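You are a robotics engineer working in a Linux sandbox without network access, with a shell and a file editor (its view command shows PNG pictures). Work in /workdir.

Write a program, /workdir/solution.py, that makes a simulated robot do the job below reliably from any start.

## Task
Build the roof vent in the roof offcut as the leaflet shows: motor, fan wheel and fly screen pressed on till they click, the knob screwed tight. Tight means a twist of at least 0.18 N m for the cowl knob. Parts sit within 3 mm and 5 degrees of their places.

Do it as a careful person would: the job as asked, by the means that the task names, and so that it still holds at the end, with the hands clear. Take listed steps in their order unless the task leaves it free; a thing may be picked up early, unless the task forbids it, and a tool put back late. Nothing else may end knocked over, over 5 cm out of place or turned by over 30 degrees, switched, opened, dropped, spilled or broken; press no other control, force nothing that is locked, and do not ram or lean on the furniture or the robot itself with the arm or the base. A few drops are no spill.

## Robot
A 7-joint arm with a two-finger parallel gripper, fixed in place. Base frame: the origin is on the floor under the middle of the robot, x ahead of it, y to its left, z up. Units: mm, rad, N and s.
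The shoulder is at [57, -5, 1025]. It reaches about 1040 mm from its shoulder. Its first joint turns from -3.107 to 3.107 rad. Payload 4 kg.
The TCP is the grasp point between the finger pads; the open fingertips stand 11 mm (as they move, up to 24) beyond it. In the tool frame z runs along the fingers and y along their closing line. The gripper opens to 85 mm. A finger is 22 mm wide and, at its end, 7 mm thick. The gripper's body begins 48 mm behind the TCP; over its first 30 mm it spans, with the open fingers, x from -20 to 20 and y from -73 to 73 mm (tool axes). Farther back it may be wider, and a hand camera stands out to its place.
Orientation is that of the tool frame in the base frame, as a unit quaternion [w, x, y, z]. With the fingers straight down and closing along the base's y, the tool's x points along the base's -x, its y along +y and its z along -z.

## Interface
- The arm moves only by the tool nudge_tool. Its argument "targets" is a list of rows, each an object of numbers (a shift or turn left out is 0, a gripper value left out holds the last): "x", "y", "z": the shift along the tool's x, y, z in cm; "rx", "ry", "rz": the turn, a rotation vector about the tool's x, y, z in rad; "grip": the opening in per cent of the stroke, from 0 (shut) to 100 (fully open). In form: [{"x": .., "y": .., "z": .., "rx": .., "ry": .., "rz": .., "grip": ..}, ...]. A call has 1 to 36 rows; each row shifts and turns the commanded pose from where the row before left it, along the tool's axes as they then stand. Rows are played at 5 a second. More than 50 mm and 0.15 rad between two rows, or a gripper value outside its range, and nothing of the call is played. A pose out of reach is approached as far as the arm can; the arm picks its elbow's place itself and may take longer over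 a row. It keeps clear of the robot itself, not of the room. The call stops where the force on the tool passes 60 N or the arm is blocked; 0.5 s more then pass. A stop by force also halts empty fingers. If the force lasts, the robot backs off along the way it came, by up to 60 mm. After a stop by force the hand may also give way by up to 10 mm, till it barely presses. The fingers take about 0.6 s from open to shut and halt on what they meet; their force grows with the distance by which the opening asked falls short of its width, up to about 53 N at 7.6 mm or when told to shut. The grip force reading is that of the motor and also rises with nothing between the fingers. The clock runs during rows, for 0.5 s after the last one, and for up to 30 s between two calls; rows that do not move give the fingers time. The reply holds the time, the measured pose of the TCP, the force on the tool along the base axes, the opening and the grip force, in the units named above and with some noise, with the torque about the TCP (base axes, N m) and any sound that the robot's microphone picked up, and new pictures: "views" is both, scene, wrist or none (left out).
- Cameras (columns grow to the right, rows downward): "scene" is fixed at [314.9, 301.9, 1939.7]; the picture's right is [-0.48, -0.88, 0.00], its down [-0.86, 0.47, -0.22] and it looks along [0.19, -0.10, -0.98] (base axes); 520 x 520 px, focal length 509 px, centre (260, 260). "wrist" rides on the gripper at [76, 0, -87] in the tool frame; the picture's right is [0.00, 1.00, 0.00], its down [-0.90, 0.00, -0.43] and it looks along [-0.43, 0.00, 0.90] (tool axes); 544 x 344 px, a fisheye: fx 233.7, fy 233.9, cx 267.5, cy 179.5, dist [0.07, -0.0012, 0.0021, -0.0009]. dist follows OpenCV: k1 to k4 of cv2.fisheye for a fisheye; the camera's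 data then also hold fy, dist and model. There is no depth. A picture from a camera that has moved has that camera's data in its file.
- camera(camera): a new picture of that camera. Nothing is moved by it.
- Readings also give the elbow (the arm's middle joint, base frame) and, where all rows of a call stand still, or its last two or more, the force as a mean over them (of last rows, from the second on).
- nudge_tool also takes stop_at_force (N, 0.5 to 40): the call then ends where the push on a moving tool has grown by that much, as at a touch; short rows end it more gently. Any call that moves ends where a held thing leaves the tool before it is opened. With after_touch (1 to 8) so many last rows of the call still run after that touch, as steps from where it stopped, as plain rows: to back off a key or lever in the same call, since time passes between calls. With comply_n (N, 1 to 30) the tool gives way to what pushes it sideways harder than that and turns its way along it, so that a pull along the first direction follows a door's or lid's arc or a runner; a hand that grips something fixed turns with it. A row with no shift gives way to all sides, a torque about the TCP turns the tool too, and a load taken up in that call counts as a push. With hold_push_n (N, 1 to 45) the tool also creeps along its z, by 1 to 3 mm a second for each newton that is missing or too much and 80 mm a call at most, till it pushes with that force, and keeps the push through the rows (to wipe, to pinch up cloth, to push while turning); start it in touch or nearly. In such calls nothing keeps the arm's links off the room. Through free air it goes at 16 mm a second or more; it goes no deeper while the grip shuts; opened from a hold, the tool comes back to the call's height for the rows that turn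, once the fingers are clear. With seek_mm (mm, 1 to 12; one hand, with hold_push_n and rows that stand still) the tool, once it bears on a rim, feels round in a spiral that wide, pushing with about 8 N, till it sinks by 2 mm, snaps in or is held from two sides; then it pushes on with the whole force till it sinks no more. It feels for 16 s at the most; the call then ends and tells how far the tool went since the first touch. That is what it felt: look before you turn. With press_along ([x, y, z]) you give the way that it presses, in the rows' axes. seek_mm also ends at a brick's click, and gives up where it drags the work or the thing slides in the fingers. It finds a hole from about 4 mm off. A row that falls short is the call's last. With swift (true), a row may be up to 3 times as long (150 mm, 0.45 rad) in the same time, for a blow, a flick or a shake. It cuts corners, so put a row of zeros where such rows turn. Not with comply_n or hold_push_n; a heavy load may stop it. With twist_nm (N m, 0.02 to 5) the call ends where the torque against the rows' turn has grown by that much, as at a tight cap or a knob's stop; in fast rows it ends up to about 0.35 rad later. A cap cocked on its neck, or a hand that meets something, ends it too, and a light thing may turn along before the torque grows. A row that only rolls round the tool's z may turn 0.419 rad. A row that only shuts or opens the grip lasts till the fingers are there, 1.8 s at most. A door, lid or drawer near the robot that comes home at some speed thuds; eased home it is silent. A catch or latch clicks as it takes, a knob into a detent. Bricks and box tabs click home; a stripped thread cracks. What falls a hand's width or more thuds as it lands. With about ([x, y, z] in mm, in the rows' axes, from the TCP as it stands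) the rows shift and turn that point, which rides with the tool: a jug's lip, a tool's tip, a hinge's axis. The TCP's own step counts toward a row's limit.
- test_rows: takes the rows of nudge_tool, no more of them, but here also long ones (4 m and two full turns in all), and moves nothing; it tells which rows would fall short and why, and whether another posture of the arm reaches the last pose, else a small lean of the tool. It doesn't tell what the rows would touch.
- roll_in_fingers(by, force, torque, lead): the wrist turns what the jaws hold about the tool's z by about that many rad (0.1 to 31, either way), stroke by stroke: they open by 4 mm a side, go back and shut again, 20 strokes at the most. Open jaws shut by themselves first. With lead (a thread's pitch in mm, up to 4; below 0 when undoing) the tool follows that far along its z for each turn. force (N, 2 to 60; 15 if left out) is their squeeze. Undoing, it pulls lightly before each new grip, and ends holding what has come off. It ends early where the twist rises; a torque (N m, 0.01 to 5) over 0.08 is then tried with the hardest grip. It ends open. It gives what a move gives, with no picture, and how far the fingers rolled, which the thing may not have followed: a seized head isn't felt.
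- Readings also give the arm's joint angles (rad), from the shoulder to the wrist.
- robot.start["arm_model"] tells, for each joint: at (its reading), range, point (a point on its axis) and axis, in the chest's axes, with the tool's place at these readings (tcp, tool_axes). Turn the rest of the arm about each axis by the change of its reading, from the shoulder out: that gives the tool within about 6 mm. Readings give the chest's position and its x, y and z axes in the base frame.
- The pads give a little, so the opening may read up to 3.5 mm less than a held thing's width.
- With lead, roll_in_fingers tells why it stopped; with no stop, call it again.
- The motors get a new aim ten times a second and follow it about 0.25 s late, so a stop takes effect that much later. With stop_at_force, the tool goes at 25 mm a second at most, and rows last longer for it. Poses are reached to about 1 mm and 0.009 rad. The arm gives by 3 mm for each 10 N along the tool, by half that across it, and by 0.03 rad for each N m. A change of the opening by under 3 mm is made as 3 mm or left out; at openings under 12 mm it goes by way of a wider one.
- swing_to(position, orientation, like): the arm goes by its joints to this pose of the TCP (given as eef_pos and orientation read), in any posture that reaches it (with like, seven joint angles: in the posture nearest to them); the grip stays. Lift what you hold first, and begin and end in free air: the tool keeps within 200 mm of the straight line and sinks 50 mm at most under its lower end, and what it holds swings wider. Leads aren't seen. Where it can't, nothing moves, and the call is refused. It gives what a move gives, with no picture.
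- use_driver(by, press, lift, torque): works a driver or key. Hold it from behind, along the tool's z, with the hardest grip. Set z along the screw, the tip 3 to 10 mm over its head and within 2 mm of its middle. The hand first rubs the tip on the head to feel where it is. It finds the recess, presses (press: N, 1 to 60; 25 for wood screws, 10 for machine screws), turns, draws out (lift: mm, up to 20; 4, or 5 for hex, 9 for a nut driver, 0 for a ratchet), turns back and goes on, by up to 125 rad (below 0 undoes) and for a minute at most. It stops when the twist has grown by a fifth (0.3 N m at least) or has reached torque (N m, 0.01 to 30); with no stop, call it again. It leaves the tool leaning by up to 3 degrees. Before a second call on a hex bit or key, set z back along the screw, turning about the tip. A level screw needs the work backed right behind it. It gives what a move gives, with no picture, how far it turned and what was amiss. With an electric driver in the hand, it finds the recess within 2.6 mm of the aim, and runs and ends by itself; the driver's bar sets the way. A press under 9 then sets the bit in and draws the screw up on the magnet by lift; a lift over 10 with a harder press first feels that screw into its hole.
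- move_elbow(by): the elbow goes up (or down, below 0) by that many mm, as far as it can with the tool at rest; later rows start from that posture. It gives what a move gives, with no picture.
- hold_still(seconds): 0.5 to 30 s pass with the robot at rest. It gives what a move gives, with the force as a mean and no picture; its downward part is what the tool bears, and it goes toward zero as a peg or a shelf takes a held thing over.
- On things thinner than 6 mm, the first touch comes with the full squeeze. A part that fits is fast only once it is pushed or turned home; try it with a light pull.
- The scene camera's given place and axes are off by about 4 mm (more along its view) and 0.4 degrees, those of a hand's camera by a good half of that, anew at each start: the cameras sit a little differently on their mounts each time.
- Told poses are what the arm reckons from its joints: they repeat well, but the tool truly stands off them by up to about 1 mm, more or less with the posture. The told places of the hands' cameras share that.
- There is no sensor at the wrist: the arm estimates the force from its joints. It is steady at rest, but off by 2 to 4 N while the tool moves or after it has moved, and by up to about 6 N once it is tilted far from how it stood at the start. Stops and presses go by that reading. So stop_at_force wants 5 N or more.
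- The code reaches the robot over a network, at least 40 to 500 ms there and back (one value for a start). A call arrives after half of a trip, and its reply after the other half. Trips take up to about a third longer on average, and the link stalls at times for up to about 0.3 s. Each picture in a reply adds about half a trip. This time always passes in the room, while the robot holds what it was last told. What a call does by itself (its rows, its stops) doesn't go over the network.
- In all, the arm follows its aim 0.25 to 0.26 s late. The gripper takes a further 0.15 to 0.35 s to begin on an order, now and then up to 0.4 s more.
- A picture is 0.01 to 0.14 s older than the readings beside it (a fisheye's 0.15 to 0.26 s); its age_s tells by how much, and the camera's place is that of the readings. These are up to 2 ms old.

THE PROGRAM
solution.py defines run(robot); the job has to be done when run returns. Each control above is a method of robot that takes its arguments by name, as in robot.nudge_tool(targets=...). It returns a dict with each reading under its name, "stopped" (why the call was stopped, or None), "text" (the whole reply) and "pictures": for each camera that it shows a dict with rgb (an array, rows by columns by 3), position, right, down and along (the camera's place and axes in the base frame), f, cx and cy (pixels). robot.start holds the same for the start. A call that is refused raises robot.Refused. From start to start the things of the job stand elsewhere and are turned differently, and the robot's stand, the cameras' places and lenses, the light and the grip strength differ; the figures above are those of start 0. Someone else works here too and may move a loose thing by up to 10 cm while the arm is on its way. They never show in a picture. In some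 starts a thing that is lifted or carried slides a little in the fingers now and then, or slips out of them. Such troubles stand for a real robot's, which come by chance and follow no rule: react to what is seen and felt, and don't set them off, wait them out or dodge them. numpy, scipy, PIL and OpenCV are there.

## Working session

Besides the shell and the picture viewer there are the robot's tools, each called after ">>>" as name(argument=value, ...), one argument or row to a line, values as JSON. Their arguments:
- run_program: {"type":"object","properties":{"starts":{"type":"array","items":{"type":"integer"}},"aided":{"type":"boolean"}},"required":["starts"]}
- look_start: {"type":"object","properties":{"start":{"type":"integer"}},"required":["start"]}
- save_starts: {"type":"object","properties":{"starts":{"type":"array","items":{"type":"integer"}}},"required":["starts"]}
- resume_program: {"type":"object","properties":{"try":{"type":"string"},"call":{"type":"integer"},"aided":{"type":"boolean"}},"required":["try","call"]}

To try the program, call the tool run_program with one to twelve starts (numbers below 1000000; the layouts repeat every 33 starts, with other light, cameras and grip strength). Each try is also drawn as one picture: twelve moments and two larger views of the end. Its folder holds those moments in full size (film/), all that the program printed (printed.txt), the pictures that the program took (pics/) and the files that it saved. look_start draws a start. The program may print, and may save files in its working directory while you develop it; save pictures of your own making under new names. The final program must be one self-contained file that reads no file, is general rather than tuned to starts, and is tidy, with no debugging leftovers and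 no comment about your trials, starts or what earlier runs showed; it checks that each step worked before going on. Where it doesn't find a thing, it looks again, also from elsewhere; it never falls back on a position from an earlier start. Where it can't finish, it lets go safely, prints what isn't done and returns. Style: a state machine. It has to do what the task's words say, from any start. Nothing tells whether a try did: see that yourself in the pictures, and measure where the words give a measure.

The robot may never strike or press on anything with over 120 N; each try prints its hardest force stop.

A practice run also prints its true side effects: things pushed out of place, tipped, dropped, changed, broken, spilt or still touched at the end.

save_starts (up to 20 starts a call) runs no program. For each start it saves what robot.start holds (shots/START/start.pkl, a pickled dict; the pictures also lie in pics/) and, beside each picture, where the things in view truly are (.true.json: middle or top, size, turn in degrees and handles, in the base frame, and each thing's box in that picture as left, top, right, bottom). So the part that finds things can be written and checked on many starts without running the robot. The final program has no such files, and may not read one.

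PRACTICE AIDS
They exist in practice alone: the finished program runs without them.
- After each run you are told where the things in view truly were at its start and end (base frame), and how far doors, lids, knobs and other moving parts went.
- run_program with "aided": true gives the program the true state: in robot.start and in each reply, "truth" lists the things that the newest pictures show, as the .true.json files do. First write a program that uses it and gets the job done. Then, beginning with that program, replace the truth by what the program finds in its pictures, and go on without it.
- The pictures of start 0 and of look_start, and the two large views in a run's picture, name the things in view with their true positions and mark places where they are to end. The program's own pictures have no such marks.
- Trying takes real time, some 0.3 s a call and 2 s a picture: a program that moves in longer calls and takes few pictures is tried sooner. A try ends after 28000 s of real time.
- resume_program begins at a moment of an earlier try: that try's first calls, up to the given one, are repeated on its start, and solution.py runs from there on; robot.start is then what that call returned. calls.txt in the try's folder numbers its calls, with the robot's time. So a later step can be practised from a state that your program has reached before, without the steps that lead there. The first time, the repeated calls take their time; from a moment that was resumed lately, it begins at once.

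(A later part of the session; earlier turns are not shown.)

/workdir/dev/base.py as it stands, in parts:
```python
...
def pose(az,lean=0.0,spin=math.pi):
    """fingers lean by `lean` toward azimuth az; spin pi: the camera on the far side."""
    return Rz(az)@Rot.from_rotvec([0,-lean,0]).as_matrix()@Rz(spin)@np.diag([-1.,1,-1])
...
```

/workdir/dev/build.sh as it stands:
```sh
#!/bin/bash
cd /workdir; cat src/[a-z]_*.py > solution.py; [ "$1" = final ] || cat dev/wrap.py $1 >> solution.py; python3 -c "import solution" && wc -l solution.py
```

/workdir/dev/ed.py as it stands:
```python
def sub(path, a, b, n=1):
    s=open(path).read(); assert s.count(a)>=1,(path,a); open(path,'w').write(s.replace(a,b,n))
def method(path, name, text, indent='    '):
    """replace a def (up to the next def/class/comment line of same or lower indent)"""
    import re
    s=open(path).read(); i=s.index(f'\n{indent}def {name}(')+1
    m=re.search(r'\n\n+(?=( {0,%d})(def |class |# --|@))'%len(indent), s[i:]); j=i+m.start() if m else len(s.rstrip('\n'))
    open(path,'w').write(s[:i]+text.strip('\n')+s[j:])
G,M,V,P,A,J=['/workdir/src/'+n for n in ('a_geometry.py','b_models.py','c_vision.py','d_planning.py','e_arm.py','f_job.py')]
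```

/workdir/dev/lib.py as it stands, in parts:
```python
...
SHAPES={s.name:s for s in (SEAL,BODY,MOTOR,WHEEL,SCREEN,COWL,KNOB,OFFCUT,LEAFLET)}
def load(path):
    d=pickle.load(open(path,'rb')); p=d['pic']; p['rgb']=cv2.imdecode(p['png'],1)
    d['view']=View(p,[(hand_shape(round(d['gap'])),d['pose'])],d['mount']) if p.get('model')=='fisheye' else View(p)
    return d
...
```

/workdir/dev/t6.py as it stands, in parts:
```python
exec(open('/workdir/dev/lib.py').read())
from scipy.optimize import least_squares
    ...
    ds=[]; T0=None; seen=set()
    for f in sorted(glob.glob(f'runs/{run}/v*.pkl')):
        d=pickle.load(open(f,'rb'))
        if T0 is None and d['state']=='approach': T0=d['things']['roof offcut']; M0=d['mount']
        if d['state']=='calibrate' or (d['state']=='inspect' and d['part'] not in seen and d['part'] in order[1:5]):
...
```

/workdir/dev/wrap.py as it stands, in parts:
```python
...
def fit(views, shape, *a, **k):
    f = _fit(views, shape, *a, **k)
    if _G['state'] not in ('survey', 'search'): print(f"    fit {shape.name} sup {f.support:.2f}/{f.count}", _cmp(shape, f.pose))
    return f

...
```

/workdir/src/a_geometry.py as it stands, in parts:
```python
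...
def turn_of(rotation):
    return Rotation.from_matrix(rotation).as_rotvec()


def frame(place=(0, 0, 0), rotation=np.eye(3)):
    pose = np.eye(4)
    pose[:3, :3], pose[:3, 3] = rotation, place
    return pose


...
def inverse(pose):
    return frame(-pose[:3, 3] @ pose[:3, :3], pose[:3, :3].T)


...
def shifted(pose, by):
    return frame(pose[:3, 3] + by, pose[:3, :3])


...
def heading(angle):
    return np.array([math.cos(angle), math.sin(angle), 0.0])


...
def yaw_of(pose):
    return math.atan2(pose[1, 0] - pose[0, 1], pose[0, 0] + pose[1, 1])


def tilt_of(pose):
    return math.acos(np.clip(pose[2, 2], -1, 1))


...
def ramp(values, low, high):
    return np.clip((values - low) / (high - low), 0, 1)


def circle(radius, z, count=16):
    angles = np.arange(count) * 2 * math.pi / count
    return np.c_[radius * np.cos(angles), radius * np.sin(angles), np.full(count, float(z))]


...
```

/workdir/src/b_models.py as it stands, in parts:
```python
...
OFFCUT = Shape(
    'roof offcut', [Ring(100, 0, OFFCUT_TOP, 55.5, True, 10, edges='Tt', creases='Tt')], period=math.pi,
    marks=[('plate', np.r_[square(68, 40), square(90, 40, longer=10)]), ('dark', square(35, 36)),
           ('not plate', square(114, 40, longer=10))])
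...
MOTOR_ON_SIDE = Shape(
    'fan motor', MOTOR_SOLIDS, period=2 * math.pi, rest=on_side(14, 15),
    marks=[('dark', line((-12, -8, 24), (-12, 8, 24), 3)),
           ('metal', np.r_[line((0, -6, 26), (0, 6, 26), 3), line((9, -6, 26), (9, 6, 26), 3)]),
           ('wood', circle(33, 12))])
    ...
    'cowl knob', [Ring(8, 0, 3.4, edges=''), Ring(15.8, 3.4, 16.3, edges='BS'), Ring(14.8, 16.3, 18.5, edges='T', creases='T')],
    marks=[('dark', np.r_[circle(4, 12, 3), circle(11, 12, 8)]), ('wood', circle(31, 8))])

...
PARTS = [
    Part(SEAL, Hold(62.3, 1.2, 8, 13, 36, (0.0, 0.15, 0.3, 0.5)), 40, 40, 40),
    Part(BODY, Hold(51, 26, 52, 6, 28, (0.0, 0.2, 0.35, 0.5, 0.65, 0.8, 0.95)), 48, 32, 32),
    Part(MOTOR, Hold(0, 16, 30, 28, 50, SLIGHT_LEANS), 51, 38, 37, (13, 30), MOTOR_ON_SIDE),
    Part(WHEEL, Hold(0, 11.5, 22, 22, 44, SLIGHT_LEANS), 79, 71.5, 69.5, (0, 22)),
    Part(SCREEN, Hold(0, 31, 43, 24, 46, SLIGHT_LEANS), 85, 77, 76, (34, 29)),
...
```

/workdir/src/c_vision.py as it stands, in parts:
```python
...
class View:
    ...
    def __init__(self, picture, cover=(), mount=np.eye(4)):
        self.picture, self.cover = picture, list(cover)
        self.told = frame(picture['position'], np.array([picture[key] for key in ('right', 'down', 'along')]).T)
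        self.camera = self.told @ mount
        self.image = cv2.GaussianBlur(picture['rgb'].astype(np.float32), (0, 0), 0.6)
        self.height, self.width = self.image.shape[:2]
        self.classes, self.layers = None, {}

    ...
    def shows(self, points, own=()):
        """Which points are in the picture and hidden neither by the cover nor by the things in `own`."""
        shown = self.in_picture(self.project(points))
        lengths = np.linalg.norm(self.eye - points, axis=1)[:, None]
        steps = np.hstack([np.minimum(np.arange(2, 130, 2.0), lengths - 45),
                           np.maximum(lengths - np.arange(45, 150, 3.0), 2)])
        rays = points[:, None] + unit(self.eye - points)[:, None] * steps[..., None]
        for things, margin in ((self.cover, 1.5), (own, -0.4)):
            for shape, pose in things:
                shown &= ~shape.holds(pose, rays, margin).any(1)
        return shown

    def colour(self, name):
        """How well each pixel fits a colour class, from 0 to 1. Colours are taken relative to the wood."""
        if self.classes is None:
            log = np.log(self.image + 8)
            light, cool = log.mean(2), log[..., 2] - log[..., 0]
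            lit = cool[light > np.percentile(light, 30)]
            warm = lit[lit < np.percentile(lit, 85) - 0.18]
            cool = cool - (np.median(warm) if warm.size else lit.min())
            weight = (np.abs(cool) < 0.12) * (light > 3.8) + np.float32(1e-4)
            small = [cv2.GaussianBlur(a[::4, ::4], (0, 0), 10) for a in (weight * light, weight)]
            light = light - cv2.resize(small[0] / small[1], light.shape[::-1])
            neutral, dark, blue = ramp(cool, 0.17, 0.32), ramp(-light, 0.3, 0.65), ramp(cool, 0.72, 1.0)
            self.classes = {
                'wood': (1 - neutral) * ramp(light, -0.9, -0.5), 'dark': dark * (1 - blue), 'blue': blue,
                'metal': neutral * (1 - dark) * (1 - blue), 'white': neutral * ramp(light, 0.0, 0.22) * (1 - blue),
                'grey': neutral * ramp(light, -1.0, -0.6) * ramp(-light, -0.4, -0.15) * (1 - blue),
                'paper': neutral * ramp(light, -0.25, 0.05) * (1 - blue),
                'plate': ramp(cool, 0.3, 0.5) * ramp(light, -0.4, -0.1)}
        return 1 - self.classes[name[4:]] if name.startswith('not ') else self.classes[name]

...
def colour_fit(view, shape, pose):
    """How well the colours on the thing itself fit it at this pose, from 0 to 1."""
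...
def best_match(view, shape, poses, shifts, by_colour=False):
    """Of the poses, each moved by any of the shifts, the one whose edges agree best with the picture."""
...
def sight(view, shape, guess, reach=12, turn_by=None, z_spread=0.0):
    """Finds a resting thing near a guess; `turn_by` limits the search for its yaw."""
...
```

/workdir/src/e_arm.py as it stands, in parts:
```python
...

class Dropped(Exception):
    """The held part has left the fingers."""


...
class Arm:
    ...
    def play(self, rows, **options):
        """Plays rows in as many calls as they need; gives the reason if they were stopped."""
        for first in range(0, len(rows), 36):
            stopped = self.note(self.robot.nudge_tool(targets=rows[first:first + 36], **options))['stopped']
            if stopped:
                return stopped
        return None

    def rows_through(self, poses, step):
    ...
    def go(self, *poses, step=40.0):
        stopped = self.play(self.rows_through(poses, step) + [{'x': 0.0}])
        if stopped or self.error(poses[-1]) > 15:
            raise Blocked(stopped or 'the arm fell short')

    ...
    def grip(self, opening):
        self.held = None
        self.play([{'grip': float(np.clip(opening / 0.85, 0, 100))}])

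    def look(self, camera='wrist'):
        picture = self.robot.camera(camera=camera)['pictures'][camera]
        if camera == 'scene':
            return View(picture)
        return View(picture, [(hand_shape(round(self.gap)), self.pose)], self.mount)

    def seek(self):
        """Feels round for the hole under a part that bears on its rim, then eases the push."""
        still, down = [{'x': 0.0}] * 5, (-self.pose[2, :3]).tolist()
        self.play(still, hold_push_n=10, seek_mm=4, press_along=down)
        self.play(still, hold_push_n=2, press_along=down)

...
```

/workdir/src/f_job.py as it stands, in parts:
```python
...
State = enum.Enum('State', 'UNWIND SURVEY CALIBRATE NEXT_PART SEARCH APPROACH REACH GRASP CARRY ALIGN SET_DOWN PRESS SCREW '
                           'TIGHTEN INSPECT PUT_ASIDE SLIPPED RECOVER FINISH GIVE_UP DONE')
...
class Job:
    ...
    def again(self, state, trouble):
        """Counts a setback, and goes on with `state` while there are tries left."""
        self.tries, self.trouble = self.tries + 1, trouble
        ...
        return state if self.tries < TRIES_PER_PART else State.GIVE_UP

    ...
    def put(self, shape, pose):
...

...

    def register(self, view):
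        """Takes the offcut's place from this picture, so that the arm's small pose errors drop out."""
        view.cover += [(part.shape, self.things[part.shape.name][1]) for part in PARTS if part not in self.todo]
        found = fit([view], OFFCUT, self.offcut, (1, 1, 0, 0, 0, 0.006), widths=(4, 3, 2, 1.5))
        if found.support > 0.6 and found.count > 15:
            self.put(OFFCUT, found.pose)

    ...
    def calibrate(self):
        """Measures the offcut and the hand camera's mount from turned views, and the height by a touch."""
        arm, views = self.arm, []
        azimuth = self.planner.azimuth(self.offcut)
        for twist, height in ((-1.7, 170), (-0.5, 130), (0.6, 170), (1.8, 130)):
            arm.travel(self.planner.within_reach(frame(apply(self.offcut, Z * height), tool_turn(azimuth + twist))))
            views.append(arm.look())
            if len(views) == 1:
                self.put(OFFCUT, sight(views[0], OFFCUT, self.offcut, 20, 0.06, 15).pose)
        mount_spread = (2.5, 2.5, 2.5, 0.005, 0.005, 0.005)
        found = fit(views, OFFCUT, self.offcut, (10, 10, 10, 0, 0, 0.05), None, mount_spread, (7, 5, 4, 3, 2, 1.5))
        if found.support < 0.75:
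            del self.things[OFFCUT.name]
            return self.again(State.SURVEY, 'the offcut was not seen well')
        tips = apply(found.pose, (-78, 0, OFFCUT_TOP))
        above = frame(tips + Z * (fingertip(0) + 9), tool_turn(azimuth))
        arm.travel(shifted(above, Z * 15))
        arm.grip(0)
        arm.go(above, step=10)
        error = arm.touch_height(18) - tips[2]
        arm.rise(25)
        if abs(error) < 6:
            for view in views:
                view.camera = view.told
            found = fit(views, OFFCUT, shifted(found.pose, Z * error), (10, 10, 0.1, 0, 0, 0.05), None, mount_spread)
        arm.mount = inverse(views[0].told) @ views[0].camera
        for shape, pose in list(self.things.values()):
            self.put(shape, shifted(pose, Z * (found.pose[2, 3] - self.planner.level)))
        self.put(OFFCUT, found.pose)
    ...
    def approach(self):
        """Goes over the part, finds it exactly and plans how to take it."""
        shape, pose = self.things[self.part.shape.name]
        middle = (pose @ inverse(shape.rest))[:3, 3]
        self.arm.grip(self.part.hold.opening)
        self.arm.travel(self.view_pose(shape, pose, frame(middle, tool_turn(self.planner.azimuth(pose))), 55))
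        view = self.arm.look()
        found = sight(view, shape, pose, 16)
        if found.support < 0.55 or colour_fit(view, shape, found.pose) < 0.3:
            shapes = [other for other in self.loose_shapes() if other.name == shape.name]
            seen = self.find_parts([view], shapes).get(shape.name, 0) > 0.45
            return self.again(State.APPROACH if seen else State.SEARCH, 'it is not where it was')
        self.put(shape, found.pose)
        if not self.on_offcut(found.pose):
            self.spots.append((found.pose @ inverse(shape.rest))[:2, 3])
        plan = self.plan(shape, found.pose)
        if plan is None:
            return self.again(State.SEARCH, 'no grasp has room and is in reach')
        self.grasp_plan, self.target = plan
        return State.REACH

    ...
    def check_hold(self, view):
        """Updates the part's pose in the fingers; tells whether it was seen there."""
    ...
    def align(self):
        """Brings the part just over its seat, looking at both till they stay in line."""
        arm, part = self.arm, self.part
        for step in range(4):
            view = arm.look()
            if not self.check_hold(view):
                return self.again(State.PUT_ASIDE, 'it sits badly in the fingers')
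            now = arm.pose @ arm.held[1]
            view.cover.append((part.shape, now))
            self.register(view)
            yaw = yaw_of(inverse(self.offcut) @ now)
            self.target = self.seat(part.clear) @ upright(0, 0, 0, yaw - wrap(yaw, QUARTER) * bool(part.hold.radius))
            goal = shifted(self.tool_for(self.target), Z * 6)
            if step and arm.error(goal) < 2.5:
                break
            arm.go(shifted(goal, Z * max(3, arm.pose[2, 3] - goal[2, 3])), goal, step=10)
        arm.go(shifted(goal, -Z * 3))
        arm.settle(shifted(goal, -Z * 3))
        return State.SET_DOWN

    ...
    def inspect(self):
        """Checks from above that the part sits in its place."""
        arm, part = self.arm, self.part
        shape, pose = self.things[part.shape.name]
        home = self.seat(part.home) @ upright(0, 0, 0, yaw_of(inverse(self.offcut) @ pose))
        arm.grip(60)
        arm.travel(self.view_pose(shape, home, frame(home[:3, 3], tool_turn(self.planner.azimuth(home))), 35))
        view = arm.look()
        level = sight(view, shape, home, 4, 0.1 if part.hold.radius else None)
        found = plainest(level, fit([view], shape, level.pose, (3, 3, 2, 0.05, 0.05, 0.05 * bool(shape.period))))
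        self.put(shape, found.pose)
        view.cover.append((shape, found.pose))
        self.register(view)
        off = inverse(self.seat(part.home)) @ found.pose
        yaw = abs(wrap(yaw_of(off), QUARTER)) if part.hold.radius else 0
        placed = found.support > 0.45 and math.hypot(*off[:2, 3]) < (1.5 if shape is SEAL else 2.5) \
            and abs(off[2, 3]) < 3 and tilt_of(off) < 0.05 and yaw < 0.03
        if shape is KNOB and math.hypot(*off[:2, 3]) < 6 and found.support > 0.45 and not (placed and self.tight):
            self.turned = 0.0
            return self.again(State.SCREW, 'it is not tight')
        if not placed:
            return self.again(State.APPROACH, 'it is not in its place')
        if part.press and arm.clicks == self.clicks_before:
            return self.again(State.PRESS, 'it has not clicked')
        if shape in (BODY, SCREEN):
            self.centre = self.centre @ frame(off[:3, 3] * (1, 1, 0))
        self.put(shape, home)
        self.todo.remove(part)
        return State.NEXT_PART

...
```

```bash
cd /workdir; cat > /tmp/e.py <<'EOF'
exec(open('/workdir/dev/ed.py').read())
sub(V,'''        for things, margin in ((self.cover, 1.5), (own, -0.4)):''','''        for things, margin in ((self.cover, self.cover_margin), (own, -0.4)):''')
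sub(V,'''        self.picture, self.cover = picture, list(cover)
''','''        self.picture, self.cover, self.cover_margin = picture, list(cover), 1.5
''')
EOF
python3 /tmp/e.py; cat > dev/t5.py <<'EOF'
exec(open('/workdir/dev/lib.py').read())
order=[p.shape.name for p in PARTS]
for run in sys.argv[1:]:
    T0=None
    for f in sorted(glob.glob(f'runs/{run}/v*.pkl')):
        d=pickle.load(open(f,'rb'))
        if T0 is None and d['state']=='approach': T0=d['things']['roof offcut']; M0=d['mount']; break
    print(run,'offcut',T0[:3,3],'mount',M0[:3,3],turn_of(M0[:3,:3])*1000)
    n=0
    for f in sorted(glob.glob(f'runs/{run}/v*.pkl')):
        d=pickle.load(open(f,'rb'))
        if d['state'] not in ('align','inspect'): continue
        d=load(f); v=d['view']; v.camera=v.told@M0
        if d['part']:
            for k in order[:order.index(d['part'])]: v.cover.append((SHAPES[k],d['things'][k]))
            v.cover.append((SHAPES[d['part']],d['pose']@d['held'] if d['held'] is not None else d['things'][d['part']]))
        out=[]
        for margin in (1.5,4):
            v.cover_margin=margin; t0=time.time()
            piv=T0@frame(Z*40)
            st=best_match(v,OFFCUT,[T0],np.array(list(itertools.product(np.arange(-3,3.1,1),repeat=3))))
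            b=fit([v],OFFCUT,st,(1,1,1,0,0,.006),piv,widths=(3,2,1.5))
            db=inverse(piv)@b.pose@frame(Z*40)
            out.append('%.2f/%d %s %4.0f (%.2fs)'%(b.support,b.count,db[:3,3].round(1),yaw_of(db)*1000,time.time()-t0))
        print(f[-8:-4],d['state'][:5],(d['part'] or '')[-6:].ljust(6),' | '.join(out))
EOF
python3 dev/t5.py 021_start15 021_start14
```

```text
021_start15 offcut [714.64 151.32 849.96] mount [ 0.37  0.18 -4.85] [-1.56  4.92  0.81]
v011 align e seal 0.98/46 [ 0.6 -0.3  1.7]    1 (0.09s) | 0.97/31 [ 0.9 -0.6  2.9]    1 (0.07s)
v012 align e seal 0.93/44 [ 0.8 -0.3  2.7]    0 (0.10s) | 0.97/29 [ 1.4 -0.7  4.2]    0 (0.07s)
v013 inspe e seal 0.92/51 [ 0.5 -0.3  1.3]    0 (0.09s) | 1.00/35 [ 0.5 -0.3  1.3]    0 (0.07s)
v018 align e seal 0.98/47 [ 0.  -0.1  1.6]    0 (0.09s) | 0.98/45 [ 0.  -0.1  1.6]    0 (0.07s)
v019 align e seal 1.00/47 [-0.2 -0.1  1.5]    0 (0.09s) | 1.00/33 [-0.1 -0.2  1.3]    0 (0.07s)
v020 inspe e seal 1.00/51 [ 0.3 -0.1  1. ]    0 (0.09s) | 1.00/34 [0.3 0.1 0.9]   -0 (0.07s)
v025 align e seal 1.00/47 [-0.1 -0.   1.6]    0 (0.09s) | 1.00/44 [-0.1 -0.   1.6]    0 (0.07s)
v026 align e seal 0.98/47 [-0.1  0.   1.2]    0 (0.09s) | 0.98/44 [-0.1  0.   1.2]    1 (0.07s)
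v027 inspe e seal 0.95/61 [ 0.3 -0.5  1.2]   -0 (0.09s) | 1.00/35 [ 0.4 -0.2  0.9]   -1 (0.07s)
v032 align e seal 0.98/47 [-0.2 -0.3  1.5]   -0 (0.09s) | 0.98/45 [-0.2 -0.3  1.5]    0 (0.07s)
v033 align e seal 1.00/46 [ 0.1 -0.   2. ]   -0 (0.09s) | 1.00/33 [ 0.1 -0.1  1.9]   -0 (0.07s)
v034 inspe e seal 1.00/51 [ 0.1 -0.3  1.3]   -0 (0.09s) | 1.00/34 [ 0.1 -0.2  1.3]   -0 (0.07s)
v039 align e seal 0.87/47 [0.1 0.  1.2]   -0 (0.09s) | 0.87/45 [0.1 0.  1.2]   -0 (0.07s)
v040 align e seal 1.00/46 [-0.1 -0.2  1.8]   -0 (0.09s) | 1.00/33 [-0.1 -0.3  1.7]    0 (0.07s)
v041 inspe e seal 1.00/59 [ 0.5 -0.8  1.3]   -0 (0.09s) | 1.00/35 [ 0.5 -0.6  1.2]   -1 (0.07s)
v046 align e seal 0.98/47 [ 0.1 -0.2  1.8]    0 (0.09s) | 1.00/41 [ 0.1 -0.3  1.7]    0 (0.07s)
v047 align e seal 1.00/46 [-0.1 -0.1  2.2]    1 (0.09s) | 1.00/33 [-0.  -0.2  2. ]    1 (0.07s)
v048 inspe e seal 0.96/49 [0.1 0.1 1. ]   -1 (0.09s) | 1.00/34 [0.1 0.2 1. ]   -1 (0.07s)
v053 align e seal 1.00/47 [-0.2 -0.1  0.9]    1 (0.09s) | 1.00/44 [-0.2 -0.   0.9]    1 (0.07s)
v054 align e seal 1.00/46 [-0.1 -0.2  1.6]    0 (0.09s) | 1.00/33 [-0.  -0.3  1.4]    0 (0.07s)
v055 inspe e seal 0.98/51 [ 0.3 -0.1  1.1]   -0 (0.09s) | 1.00/35 [ 0.3 -0.   1.1]   -0 (0.07s)
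v060 align t body 0.96/27 [-0.3 -0.3  1.6]    1 (0.10s) | 1.00/17 [ 0.7 -0.3  1.3]    0 (0.08s)
v061 align t body 0.89/27 [ 0.8 -0.1  0.9]   -0 (0.10s) | 1.00/17 [ 0.  -0.5  2. ]    1 (0.08s)
v062 inspe t body 1.00/44 [ 0.3 -0.2  1.3]    1 (0.10s) | 1.00/39 [ 0.4 -0.1  1.3]    1 (0.07s)
v077 align  motor 1.00/37 [0.  0.2 1. ]    1 (0.10s) | 1.00/36 [0.  0.2 1. ]    1 (0.05s)
v078 align  motor 1.00/36 [ 0.5 -0.2  1.3]    1 (0.07s) | 1.00/33 [ 0.5 -0.2  1.3]    1 (0.05s)
v079 inspe  motor 1.00/44 [0.2 0.2 1.2]    1 (0.06s) | 1.00/42 [0.2 0.2 1.2]    1 (0.05s)
v084 align  wheel 1.00/38 [0.6 0.2 1.1]    1 (0.07s) | 1.00/38 [0.6 0.2 1.1]    1 (0.06s)
v085 align  wheel 1.00/38 [ 0.2  0.2 -0.2]    0 (0.07s) | 1.00/37 [ 0.2  0.2 -0.2]    0 (0.06s)
v086 inspe  wheel 1.00/45 [0.2 0.3 1.1]    1 (0.07s) | 1.00/43 [0.2 0.3 1.1]    1 (0.05s)
v094 align screen 1.00/37 [-0.1 -0.2  1.5]    1 (0.07s) | 1.00/35 [-0.1 -0.2  1.5]    1 (0.05s)
v095 align screen 1.00/39 [0.4 0.1 1.3]    1 (0.07s) | 1.00/35 [0.4 0.1 1.3]    1 (0.05s)
v096 inspe screen 1.00/46 [0.6 0.5 1.6]    1 (0.07s) | 1.00/39 [0.7 0.5 1.6]    1 (0.05s)
v101 align t cowl 0.59/29 [-0.  -0.3  1.6]   -0 (0.07s) | 0.71/17 [-0.  -0.3  1.7]   -1 (0.06s)
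v102 align t cowl 1.00/22 [ 0.2 -0.1  1.6]    1 (0.07s) | 1.00/18 [ 0.2 -0.1  1.6]    1 (0.06s)
v103 inspe t cowl 1.00/35 [0.1 0.3 1.5]    1 (0.07s) | 1.00/33 [0.1 0.3 1.5]    1 (0.06s)
v108 align l knob 0.95/37 [0.  0.3 1.2]    1 (0.07s) | 1.00/32 [-0.   0.3  1.4]    1 (0.06s)
v109 align l knob 0.95/37 [0.  0.4 1.8]    1 (0.07s) | 1.00/30 [0.  0.4 1.8]    1 (0.06s)
v110 inspe l knob 0.92/39 [-0.   0.4  1.8]    0 (0.07s) | 1.00/34 [-0.   0.4  1.9]    0 (0.07s)
021_start14 offcut [714.56 100.93 850.16] mount [ 0.37  1.94 -4.84] [ 0.98  0.82 -0.46]
v014 align e seal 0.94/47 [0.1 0.  0.8]   -0 (0.08s) | 0.95/43 [0.1 0.  0.7]   -0 (0.06s)
v015 align e seal 1.00/45 [ 0.1 -0.2  0.5]   -0 (0.09s) | 1.00/31 [ 0.1 -0.2  0.4]   -0 (0.06s)
v016 inspe e seal 1.00/40 [-0.1 -0.1 -0.4]    0 (0.08s) | 1.00/34 [-0.1 -0.1 -0.4]    0 (0.06s)
v021 align t body 0.97/31 [-0.2 -0.2  0. ]   -1 (0.09s) | 1.00/16 [-0.2 -0.2  0. ]   -1 (0.07s)
v022 align t body 1.00/33 [ 0.1 -0.3  0.2]   -0 (0.09s) | 1.00/31 [-0.  -0.3  0.5]   -0 (0.07s)
v023 inspe t body 1.00/45 [0.3 0.1 0.2]    1 (0.09s) | 1.00/41 [0.3 0.1 0.1]    1 (0.07s)
v033 align  motor 1.00/44 [-0.1  0.  -0.3]    1 (0.09s) | 1.00/38 [-0.1  0.  -0.3]    1 (0.07s)
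v034 align  motor 1.00/35 [-0.1  0.1 -0.1]    1 (0.10s) | 1.00/33 [-0.1  0.1 -0.1]    1 (0.07s)
v035 inspe  motor 1.00/45 [ 0.  -0.1  0.1]    0 (0.09s) | 1.00/39 [ 0.1 -0.1  0.1]    0 (0.07s)
v040 align  wheel 1.00/38 [-0.  -0.2 -0.4]    1 (0.07s) | 1.00/37 [-0.  -0.2 -0.5]    0 (0.05s)
v041 align  wheel 1.00/38 [-0.4  0.3  0.1]    1 (0.07s) | 1.00/36 [-0.4  0.3  0. ]    1 (0.05s)
v042 inspe  wheel 1.00/46 [-0.1  0.1  0. ]   -0 (0.09s) | 1.00/42 [-0.1  0.1  0. ]   -0 (0.07s)
v047 align screen 1.00/39 [-0.2 -0.  -0. ]    1 (0.07s) | 1.00/35 [-0.2 -0.  -0.1]    0 (0.05s)
v048 align screen 1.00/38 [-0.1 -0.   0.1]   -0 (0.08s) | 1.00/36 [-0.1 -0.   0.1]    0 (0.05s)
v049 inspe screen 1.00/45 [-0.2  0.1  0.4]    0 (0.09s) | 1.00/42 [-0.2  0.2  0.4]    0 (0.08s)
v054 align t cowl 0.58/24 [-0.2 -0.2  0.7]   -0 (0.10s) | 0.67/18 [-0.3 -0.2  0.7]   -0 (0.08s)
v055 align t cowl 1.00/21 [-0.  -0.   0.4]    1 (0.10s) | 1.00/15 [-0.  -0.   0.4]    1 (0.08s)
v056 inspe t cowl 1.00/37 [0.  0.6 0.1]   -0 (0.10s) | 1.00/31 [-0.   0.5  0.4]    0 (0.08s)
v061 align l knob 1.00/35 [-0.2  0.2 -0.1]    0 (0.10s) | 1.00/33 [-0.2  0.2 -0.2]    0 (0.08s)
v062 align l knob 1.00/35 [-0.2  0.3 -0.4]    1 (0.10s) | 1.00/33 [-0.2  0.3 -0.4]    1 (0.08s)
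v063 inspe l knob 1.00/40 [-0.2  0.3  0.4]   -0 (0.10s) | 1.00/34 [-0.2  0.3  0.5]   -0 (0.08s)
```

```bash
cd /workdir; cat > /tmp/e.py <<'EOF'
exec(open('/workdir/dev/ed.py').read())
sub(V,'''        for things, margin in ((self.cover, self.cover_margin), (own, -0.4)):''','''        for things, margin in ((self.cover, 1.5), (own, -0.4)):''')
sub(V,'''        self.picture, self.cover, self.cover_margin = picture, list(cover), 1.5
''','''        self.picture, self.cover = picture, list(cover)
''')
sub(A,'''        stopped = self.play(self.rows_through(poses, step) + [{'x': 0.0}])''','''        stopped = self.play(self.rows_through(poses, step) + [STILL] * 3)''')
sub(A,'''class Dropped(Exception):''','''STILL = {'x': 0.0}      # a row that only lets time pass


class Dropped(Exception):''')
sub(A,'''        still, down = [{'x': 0.0}] * 5, (-self.pose[2, :3]).tolist()
        self.play(still, hold_push_n=10, seek_mm=4, press_along=down)
        self.play(still, hold_push_n=2, press_along=down)''','''        down = (-self.pose[2, :3]).tolist()
        self.play([STILL] * 5, hold_push_n=10, seek_mm=4, press_along=down)
        self.play([STILL] * 5, hold_push_n=2, press_along=down)''')
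method(J,'register','''
    def register(self, view, pose):
        """Measures the offcut in a picture with the part at `pose`, so that the arm's small errors drop out."""
        cover = view.cover
        view.cover = cover + [(self.part.shape, pose)] + [self.things[part.shape.name] for part in PARTS if part not in self.todo]
        shifts = np.array(list(itertools.product(np.arange(-3.0, 3.1), repeat=3)))
        found = fit([view], OFFCUT, best_match(view, OFFCUT, [self.offcut], shifts), (1, 1, 1, 0, 0, 0.006), widths=(3, 2, 1.5))
        view.cover, rise = cover, found.pose[2, 3] - self.planner.level
        if found.support > 0.75 and found.count > 15 and abs(rise) < 3:
            view.camera = shifted(view.camera, -Z * rise)
            self.put(OFFCUT, shifted(found.pose, -Z * rise))
''')
sub(J,'''            view = arm.look()
            if not self.check_hold(view):
                return self.again(State.PUT_ASIDE, 'it sits badly in the fingers')
            now = arm.pose @ arm.held[1]
            view.cover.append((part.shape, now))
            self.register(view)
            yaw = yaw_of(inverse(self.offcut) @ now)
''','''            view = arm.look()
            self.register(view, arm.pose @ arm.held[1])
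            if not self.check_hold(view):
                return self.again(State.PUT_ASIDE, 'it sits badly in the fingers')
            yaw = yaw_of(inverse(self.offcut) @ arm.pose @ arm.held[1])
''')
sub(J,'''        view = arm.look()
        level = sight(''','''        view = arm.look()
        self.register(view, home)
        level = sight(''')
sub(J,'''        view.cover.append((shape, found.pose))
        self.register(view)
''','')
sub(J,'''((-1.7, 170), (-0.5, 130), (0.6, 170), (1.8, 130))''','''((-1.7, 170), (-0.5, 110), (0.6, 150), (1.8, 110))''')
sub(J,'''        arm.grip(0)
        arm.go(above, step=10)
''','''        arm.grip(0)
        arm.go(above, step=10)
        views.append(arm.look())
''')
sub(J,'''        if found.support < 0.55 or colour_fit(view, shape, found.pose) < 0.3:''','''        if found.support < (0.55 if colour_fit(view, shape, found.pose) > 0.3 else 0.7):''')
EOF
python3 /tmp/e.py; cat > dev/t7.py <<'EOF'
"""true and false supports of close sightings"""
exec(open('/workdir/dev/lib.py').read())
rng=np.random.default_rng(0)
for f in sorted(glob.glob('runs/021*/v*.pkl')):
    d=pickle.load(open(f,'rb'))
    if d['state']!='approach' or d['part'] not in d['truth'] or d['part'] not in('cowl knob','fan motor'): continue
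    if '45' in f and int(f[-7:-4])>60: continue
    d=load(f); v=d['view']; pose=d['things'][d['part']]
    sh=MOTOR_ON_SIDE if tilt_of(pose)>1 else SHAPES[d['part']]
    a=sight(v,sh,pose,16); fs=[]
    for k in range(8):
        b=sight(v,sh,shifted(pose,heading(k*.785)*60),16); fs.append('%.2f/%.1f'%(b.support,colour_fit(v,sh,b.pose)))
    print(f[5:-4],sh.name[-5:],int(sh is MOTOR_ON_SIDE),'%.2f/%.2f'%(a.support,colour_fit(v,sh,a.pose)),'false',sorted(fs)[-3:])
EOF
python3 dev/t7.py
```

```text
021_start14/v024 motor 1 0.91/0.96 false ['0.29/0.0', '0.44/0.0', '0.46/0.0']
021_start14/v029 motor 0 0.84/1.00 false ['0.19/1.0', '0.23/0.0', '0.24/0.0']
021_start14/v057  knob 0 0.90/0.31 false ['0.16/0.0', '0.17/0.0', '0.18/0.0']
021_start15/v063 motor 1 0.98/0.99 false ['0.37/0.0', '0.76/1.0', '0.80/1.0']
021_start15/v068 motor 1 0.93/0.87 false ['0.30/0.0', '0.67/1.0', '0.73/1.0']
021_start15/v073 motor 0 0.82/1.00 false ['0.27/0.0', '0.29/1.0', '0.48/0.7']
021_start15/v104  knob 0 0.73/0.54 false ['0.27/0.0', '0.30/0.0', '0.31/0.0']
021_start2/v021 motor 1 0.79/1.00 false ['0.32/0.0', '0.34/0.0', '0.41/0.0']
021_start2/v026 motor 0 0.84/1.00 false ['0.21/0.0', '0.24/0.0', '0.25/1.0']
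021_start2/v057  knob 0 0.89/0.42 false ['0.16/0.0', '0.16/0.0', '0.34/0.0']
021_start26/v021 motor 1 0.86/0.73 false ['0.42/0.0', '0.50/0.0', '0.50/1.0']
021_start26/v026 motor 0 0.86/1.00 false ['0.31/0.0', '0.31/0.0', '0.32/0.0']
021_start26/v054  knob 0 0.90/0.73 false ['0.21/0.0', '0.27/0.0', '0.37/0.0']
021_start45/v023 motor 1 0.81/0.92 false ['0.53/0.0', '0.60/0.1', '0.61/0.2']
021_start45/v028 motor 0 0.88/1.00 false ['0.34/0.0', '0.40/0.0', '0.59/0.9']
021_start45/v056  knob 0 0.76/0.07 false ['0.25/0.0', '0.30/0.0', '0.38/0.1']
021_start45/v059  knob 0 0.79/0.05 false ['0.26/0.0', '0.30/0.1', '0.38/0.4']
021_start50/v022 motor 1 0.76/0.92 false ['0.36/0.0', '0.55/0.0', '0.57/0.3']
021_start50/v027 motor 1 0.79/0.67 false ['0.49/0.0', '0.54/0.0', '0.62/0.6']
021_start50/v032 motor 0 0.90/1.00 false ['0.43/0.0', '0.44/0.0', '0.56/0.1']
021_start50/v035 motor 0 0.86/1.00 false ['0.25/0.0', '0.46/0.2', '0.50/0.0']
021_start50/v070  knob 0 0.90/1.00 false ['0.27/0.0', '0.29/0.3', '0.35/0.0']
```

```bash
cd /workdir; cat > /tmp/e.py <<'EOF'
exec(open('/workdir/dev/ed.py').read())
sub(V,'''            self.classes = {
''','''            grey = neutral * ramp(light, -1.0, -0.6) * ramp(-light, -0.4, -0.15) * (1 - blue)
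            self.classes = {
''')
sub(V,'''                'grey': neutral * ramp(light, -1.0, -0.6) * ramp(-light, -0.4, -0.15) * (1 - blue),
''','''                'grey': grey, 'glossy black': np.maximum(dark * (1 - blue), 0.6 * grey),
''')
sub(M,'''marks=[('dark', np.r_[circle(4, 12, 3)''','''marks=[('glossy black', np.r_[circle(4, 12, 3)''')
EOF
python3 /tmp/e.py; python3 dev/t7.py | grep knob; dev/build.sh
```

```text
021_start14/v057  knob 0 0.90/0.63 false ['0.16/0.0', '0.17/0.0', '0.18/0.0']
021_start15/v104  knob 0 0.73/0.63 false ['0.27/0.0', '0.30/0.1', '0.31/0.0']
021_start2/v057  knob 0 0.89/0.61 false ['0.16/0.0', '0.16/0.0', '0.34/0.0']
021_start26/v054  knob 0 0.90/0.73 false ['0.21/0.0', '0.27/0.0', '0.37/0.0']
021_start45/v056  knob 0 0.76/0.60 false ['0.25/0.0', '0.30/0.0', '0.38/0.1']
021_start45/v059  knob 0 0.79/0.60 false ['0.26/0.0', '0.30/0.1', '0.38/0.4']
021_start50/v070  knob 0 0.90/1.00 false ['0.27/0.0', '0.29/0.3', '0.35/0.0']
1515 solution.py
```

>>> run_program(
  starts=[100,101,102,103,104,105,106,107,108,109,110,111],
  aided=true,
)

```text
start 100: the program ran to its end; ended at 340 s after 162 calls; force stops 0; side effects: none; picture: runs/022_start100/film.png
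truly, at the start (base frame, mm): square seal middle [358.0, 555.0, 854.0], turned 105.0 degrees; vent body middle [597.0, 614.0, 876.0], turned 121.0 degrees; vent cowl middle [680.0, -103.0, 870.0], turned 139.0 degrees; fan motor middle [369.0, 136.0, 864.0], turned 158.0 degrees; fan wheel middle [314.0, 296.0, 861.0], turned -46.0 degrees; fly screen middle [375.0, 31.0, 886.0], turned 178.0 degrees; cowl knob middle [510.0, -72.0, 859.0], turned 41.0 degrees; roof offcut middle [515.0, 250.0, 870.0], turned -90.0 degrees
truly, at the end (base frame, mm): square seal middle [501.0, 274.0, 894.0], turned 14.0 degrees; vent body middle [597.0, 614.0, 876.0], turned 121.0 degrees; vent cowl middle [680.0, -103.0, 870.0], turned 139.0 degrees; fan motor middle [369.0, 136.0, 864.0], turned 158.0 degrees; fan wheel middle [314.0, 296.0, 861.0], turned -46.0 degrees; fly screen middle [375.0, 31.0, 886.0], turned 178.0 degrees; cowl knob middle [510.0, -72.0, 859.0], turned 41.0 degrees
4 -70.4 858.8] yaw 0.0 tilt 0.0 | true [510.0, -72.0, 859.0] yaw 41.0 tilt 0 err [-3.6  1.6 -0.2]
    thing fan motor c[365.4 137.7 863.6] yaw 157.8 tilt 90.0 | true [369.0, 136.0, 864.0] yaw 158.0 tilt 90 err [-3.6  1.7 -0.4]
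    cpu 1.7
== search square seal t313 call 150
      [151] t315 nudge 1 g85  p[256.3, 513.2, 1157.4] F[1.2, 0.1, 3.4] gap 85.2 q[0.5, 0.4, -1.2, 1.4, 0.6, 1.1, -0.4]  ['mean force: [1.28, 0.15, 3.26]']
      [152] t320 nudge 21  p[542.0, 266.5, 1158.4] F[0.9, -0.3, 0.7] gap 85.2 q[-0.2, 0.4, -1.0, 1.4, 0.5, 1.1, -0.3]  ['mean force: [0.84, -0.26, 0.84]']
      [153] picture v079 wrist
      [154] picture v080 scene
      [155] t326 nudge 21  p[599.7, -106.6, 1159.9] F[1.0, -0.8, -1.1] gap 85.2 q[-0.8, 0.3, -0.8, 1.4, 0.3, 1.1, -0.2]  ['mean force: [0.85, -1.14, -0.99]']
      [156] picture v081 wrist
      [157] picture v082 scene
      [158] t336 nudge 34  p[256.8, 513.4, 1158.3] F[-1.6, 1.4, 2.8] gap 85.2 q[0.6, 0.3, -0.8, 1.4, 0.3, 1.1, -0.2]  ['mean force: [-1.38, 1.23, 2.79]']
      [159] picture v083 wrist
      [160] picture v084 scene
square seal: it was not found
    thing roof offcut c[513.1 250.2 869.6] yaw 0.0 tilt 0.0
    thing leaflet c[636.1 263.7 984.7] yaw 0.8 tilt 0.0
    thing fly screen c[372.1  33.3 885.6] yaw 0.0 tilt 0.0 | true [375.0, 31.0, 886.0] yaw 178.0 tilt 0 err [-2.9  2.3 -0.4]
    thing vent cowl c[ 674.7 -102.9  870.1] yaw 0.0 tilt 0.0 | true [680.0, -103.0, 870.0] yaw 139.0 tilt 0 err [-5.3  0.1  0.1]
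    thing fan wheel c[312.3 298.3 860.6] yaw 13.5 tilt 0.0 | true [314.0, 296.0, 861.0] yaw -46.0 tilt 0 err [-1.7  2.3 -0.4]
    thing vent body c[597.6 614.7 875.4] yaw 30.2 tilt 0.0 | true [597.0, 614.0, 876.0] yaw 121.0 tilt 0 err [ 0.6  0.7 -0.6]
    thing cowl knob c[506.4 -70.4 858.8] yaw 0.0 tilt 0.0 | true [510.0, -72.0, 859.0] yaw 41.0 tilt 0 err [-3.6  1.6 -0.2]
    thing fan motor c[365.4 137.7 863.6] yaw 157.8 tilt 90.0 | true [369.0, 136.0, 864.0] yaw 158.0 tilt 90 err [-3.6  1.7 -0.4]
    cpu 1.9
== give_up square seal t336 call 160
      [161] t338 nudge 1 g85  p[256.8, 513.4, 1158.4] F[-1.5, 1.4, 2.9] gap 85.2 q[0.6, 0.3, -0.8, 1.4, 0.3, 1.1, -0.2]  ['mean force: [-1.51, 1.34, 2.83]']
      [162] t340 nudge 9  p[256.2, 513.7, 1238.0] F[0.5, 0.6, 1.2] gap 85.2 q[0.7, 0.3, -0.8, 1.1, 0.3, 1.3, -0.2]  ['mean force: [0.44, 0.52, 1.56]']
    cpu 0.0
Not done (it was not found): square seal, vent body, fan motor, fan wheel, fly screen, vent cowl, cowl knob.
END t 339.9 calls 162 pictures 84

start 101: the program ran to its end; ended at 581 s after 304 calls; force stops 0; side effects: none; picture: runs/022_start101/film.png
truly, at the start (base frame, mm): square seal middle [529.0, 380.0, 854.0], turned 152.0 degrees; vent body middle [749.0, 499.0, 876.0], turned -122.0 degrees; vent cowl middle [642.0, -102.0, 870.0], turned 89.0 degrees; fan motor middle [481.0, 43.0, 864.0], turned 73.0 degrees; fan wheel middle [463.0, 148.0, 861.0], turned 8.0 degrees; fly screen middle [505.0, -276.0, 886.0], turned 178.0 degrees; cowl knob middle [502.0, -43.0, 859.0], turned 140.0 degrees; roof offcut middle [665.0, 150.0, 870.0], turned -90.0 degrees
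truly, at the end (base frame, mm): vent body middle [665.0, 150.0, 908.0], turned 179.0 degrees; vent cowl middle [665.0, 149.0, 967.0], turned 111.0 degrees; cowl knob middle [665.0, 150.0, 997.0], turned 137.0 degrees; roof offcut middle [665.0, 150.0, 870.0], turned -90.0 degrees; vent leaflet middle [896.0, 169.0, 983.0], turned -90.0 degrees
0.3} p[664.7, 149.7, 1014.1] F[1.9, 1.0, 1.0] T-0.25 gap 31.6 q[0.1, 0.9, -0.5, 0.7, 0.3, 1.6, 0.9] stopped in row 9: the torque grew by the amount asked; the commanded pose is now the measured one ['stopped in row 9: the torque grew by the amount asked; the commanded pose is now the measured one']
      [294] t564 nudge 1 g42  p[664.6, 149.7, 1014.0] F[0.6, 0.0, 0.5] T-0.02 gap 42.4 q[0.1, 0.9, -0.5, 0.7, 0.3, 1.6, 0.9]  ['mean force: [1.07, 0.35, 0.52]']
    cpu 0.0
== tighten cowl knob t564 call 294
      [295] t565 nudge 1  p[665.0, 149.1, 1013.8] F[0.3, 0.5, -0.1] T-0.05 gap 42.4 q[0.1, 0.9, -0.4, 0.7, 0.3, 1.6, 0.9]  
      [296] t566 nudge 1 g0  p[664.8, 149.7, 1014.0] F[1.8, 0.3, 0.6] T0.07 gap 31.2 q[0.1, 0.9, -0.4, 0.7, 0.3, 1.6, 0.9]  ['mean force: [1.05, 0.45, 0.26]']
      [297] t568 nudge 5  p[664.7, 149.7, 1014.0] F[0.4, -0.7, 0.7] T0.47 gap 31.2 q[0.1, 0.9, -0.4, 0.7, 0.3, 1.6, 0.6]  
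      [298] t570 nudge 1 g42  p[664.8, 149.7, 1014.0] F[0.0, -0.1, 0.7] T-0.03 gap 42.4 q[0.1, 0.9, -0.4, 0.7, 0.3, 1.6, 0.6]  ['mean force: [0.1, -0.19, 0.69]']
      [299] t572 nudge 5  p[664.4, 149.4, 1044.0] F[0.3, -0.1, 0.3] T-0.04 gap 42.4 q[0.1, 0.9, -0.4, 0.6, 0.3, 1.7, 0.6]  ['mean force: [0.24, -0.25, 0.25]']
    cpu 0.0
== inspect cowl knob t572 call 299
      [300] t573 nudge 1 g60  p[664.5, 149.4, 1044.0] F[0.3, 0.0, 0.3] gap 60.5 q[0.1, 0.9, -0.4, 0.6, 0.3, 1.7, 0.6]  ['mean force: [0.3, -0.02, 0.28]']
      [301] t576 nudge 12  p[664.8, 149.8, 1064.8] F[0.3, 0.5, -0.4] gap 60.5 q[0.2, 0.9, -0.3, 0.5, 0.2, 1.8, -0.1]  ['mean force: [0.37, 0.52, -0.29]']
      [302] picture v061 wrist
    fit roof offcut sup 1.00/38 c[664.9 150.4 870.5] yaw 0.1 tilt 0.0 | true [665.0, 150.0, 870.0] yaw -90.0 tilt 0 err [-0.1  0.4  0.5]
    fit cowl knob sup 0.94/62 c[664.4 150.  996.8] yaw 22.6 tilt 0.0 | true [665.0, 150.0, 997.0] yaw 137.0 tilt 0 err [-0.6 -0.  -0.2]
    fit cowl knob sup 0.94/62 c[664.7 150.1 997.5] yaw 22.6 tilt 0.5 | true [665.0, 150.0, 997.0] yaw 137.0 tilt 0 err [-0.3  0.1  0.5]
    cpu 0.3
== next_part cowl knob t576 call 302
    cpu 0.0
== finish cowl knob t576 call 302
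      [303] t578 nudge 1 g85  p[664.8, 149.8, 1064.7] F[0.3, 0.5, -0.3] gap 85.2 q[0.2, 0.9, -0.3, 0.5, 0.2, 1.8, -0.1]  ['mean force: [0.31, 0.53, -0.31]']
      [304] t581 nudge 10  p[593.7, 132.7, 1159.6] F[1.2, 1.4, 2.2] gap 85.2 q[-0.0, 0.2, -0.3, 1.4, 0.1, 1.1, -0.1]  ['mean force: [1.15, 1.25, 2.11]']
    cpu 0.0
The vent is built.
END t 580.7 calls 304 pictures 61

start 102: the program ran to its end; ended at 690 s after 354 calls; force stops 0; side effects: none; picture: runs/022_start102/film.png
truly, at the start (base frame, mm): square seal middle [548.0, 403.0, 854.0], turned -162.0 degrees; vent body middle [853.0, 505.0, 876.0], turned 125.0 degrees; vent cowl middle [739.0, -147.0, 870.0], turned -82.0 degrees; fan motor middle [690.0, 339.0, 864.0], turned -34.0 degrees; fan wheel middle [498.0, 167.0, 861.0], turned 112.0 degrees; fly screen middle [551.0, -111.0, 886.0], turned -87.0 degrees; cowl knob middle [497.0, -209.0, 859.0], turned 129.0 degrees
truly, at the end (base frame, mm): vent body middle [716.0, 151.0, 908.0], turned 90.0 degrees; vent cowl middle [717.0, 150.0, 967.0], turned -60.0 degrees; cowl knob middle [716.0, 151.0, 997.0], turned 149.0 degrees; roof offcut middle [715.0, 150.0, 870.0], turned -90.0 degrees; vent leaflet middle [949.0, 150.0, 983.0], turned -90.0 degrees
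0.5, 1011.6] F[-0.1, -0.2, 0.2] T0.02 gap 42.4 q[0.2, 1.0, -0.1, 0.4, 0.1, 1.7, -0.8]  ['mean force: [1.09, -0.42, 0.08]']
    cpu 0.0
== tighten cowl knob t668 call 342
      [343] t671 nudge 5  p[714.3, 150.9, 1009.9] F[-2.8, -1.5, -2.3] T0.08 gap 42.4 q[0.2, 1.0, -0.3, 0.4, 0.2, 1.7, 0.9]  
      [344] t673 nudge 4  p[716.5, 150.5, 1014.4] F[-0.5, 0.1, 1.1] T0.09 gap 42.4 q[0.2, 1.0, -0.3, 0.3, 0.2, 1.8, 1.0]  ['mean force: [-0.86, 0.01, 0.88]']
      [345] t674 nudge 4  p[716.4, 150.4, 1013.6] F[-1.4, 0.4, -0.4] T0.13 gap 42.4 q[0.2, 1.0, -0.3, 0.3, 0.2, 1.8, 1.0]  ['mean force: [-1.37, 0.46, -0.43]']
      [346] t676 nudge 1 g0  p[714.9, 150.2, 1014.3] F[-5.5, -2.1, 0.4] T0.16 gap 32.0 q[0.2, 1.0, -0.3, 0.4, 0.2, 1.7, 0.9]  ['mean force: [-3.58, -1.03, 0.24]']
      [347] t677 nudge 5  p[714.8, 150.5, 1014.3] F[-5.4, -0.8, 1.3] T0.58 gap 32.0 q[0.2, 1.0, -0.2, 0.3, 0.2, 1.8, 0.7]  
      [348] t679 nudge 1 g42  p[716.1, 150.4, 1013.0] F[-1.9, -1.8, -1.4] T-0.02 gap 41.6 q[0.2, 1.0, -0.2, 0.4, 0.2, 1.7, 0.7]  ['mean force: [-3.2, -1.07, -0.22]']
      [349] t680 nudge 5  p[716.0, 150.2, 1043.2] F[-0.2, -0.6, -0.2] T0.12 gap 41.6 q[0.2, 1.0, -0.2, 0.3, 0.2, 1.8, 0.7]  ['mean force: [-0.53, -0.36, -0.01]']
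    cpu 0.0
== inspect cowl knob t680 call 349
      [350] t682 nudge 1 g60  p[716.0, 150.2, 1043.1] F[-0.2, -0.6, -0.2] gap 60.8 q[0.2, 1.0, -0.2, 0.3, 0.2, 1.8, 0.7]  ['mean force: [-0.24, -0.6, -0.22]']
      [351] t685 nudge 12  p[715.8, 150.7, 1065.4] F[1.6, 1.5, -1.2] gap 60.8 q[0.2, 0.9, -0.2, 0.4, 0.2, 1.7, -0.0]  ['mean force: [1.2, 1.41, -1.16]']
      [352] picture v074 wrist
    fit roof offcut sup 0.95/37 c[715.4 149.9 870.8] yaw 0.1 tilt 0.0 | true [715.0, 150.0, 870.0] yaw -90.0 tilt 0 err [ 0.4 -0.1  0.8]
    fit cowl knob sup 0.90/61 c[715.2 150.5 996.6] yaw 45.6 tilt 0.0 | true [716.0, 151.0, 997.0] yaw 149.0 tilt 0 err [-0.8 -0.5 -0.4]
    fit cowl knob sup 0.90/61 c[715.4 150.5 997.1] yaw 45.6 tilt 0.9 | true [716.0, 151.0, 997.0] yaw 149.0 tilt 0 err [-0.6 -0.5  0.1]
    cpu 0.3
== next_part cowl knob t685 call 352
    cpu 0.0
== finish cowl knob t685 call 352
      [353] t687 nudge 1 g85  p[715.8, 150.7, 1065.4] F[1.6, 1.5, -1.1] gap 85.2 q[0.2, 0.9, -0.2, 0.4, 0.2, 1.7, -0.0]  ['mean force: [1.57, 1.5, -1.17]']
      [354] t690 nudge 12  p[595.5, 123.7, 1160.4] F[0.2, -1.3, -1.4] gap 85.2 q[0.0, 0.2, -0.3, 1.4, 0.1, 1.1, -0.1]  ['mean force: [-0.02, -0.94, -1.54]']
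    cpu 0.0
The vent is built.
END t 689.9 calls 354 pictures 74

start 103: the program ran to its end; ended at 623 s after 325 calls; force stops 0; side effects: none; picture: runs/022_start103/film.png
truly, at the start (base frame, mm): square seal middle [534.0, 495.0, 854.0], turned -95.0 degrees; vent body middle [701.0, 517.0, 876.0], turned -94.0 degrees; vent cowl middle [700.0, 0.0, 870.0], turned -90.0 degrees; fan motor middle [710.0, -149.0, 864.0], turned 13.0 degrees; fan wheel middle [490.0, 342.0, 861.0], turned 72.0 degrees; fly screen middle [517.0, 46.0, 886.0], turned 94.0 degrees; cowl knob middle [530.0, -147.0, 859.0], turned 70.0 degrees; roof offcut middle [665.0, 250.0, 870.0], turned -90.0 degrees
truly, at the end (base frame, mm): vent body middle [665.0, 250.0, 908.0], turned -91.0 degrees; vent cowl middle [666.0, 249.0, 967.0], turned -71.0 degrees; cowl knob middle [665.0, 250.0, 997.0], turned 99.0 degrees; roof offcut middle [665.0, 250.0, 870.0], turned -90.0 degrees; vent leaflet middle [896.0, 257.0, 983.0], turned -90.0 degrees
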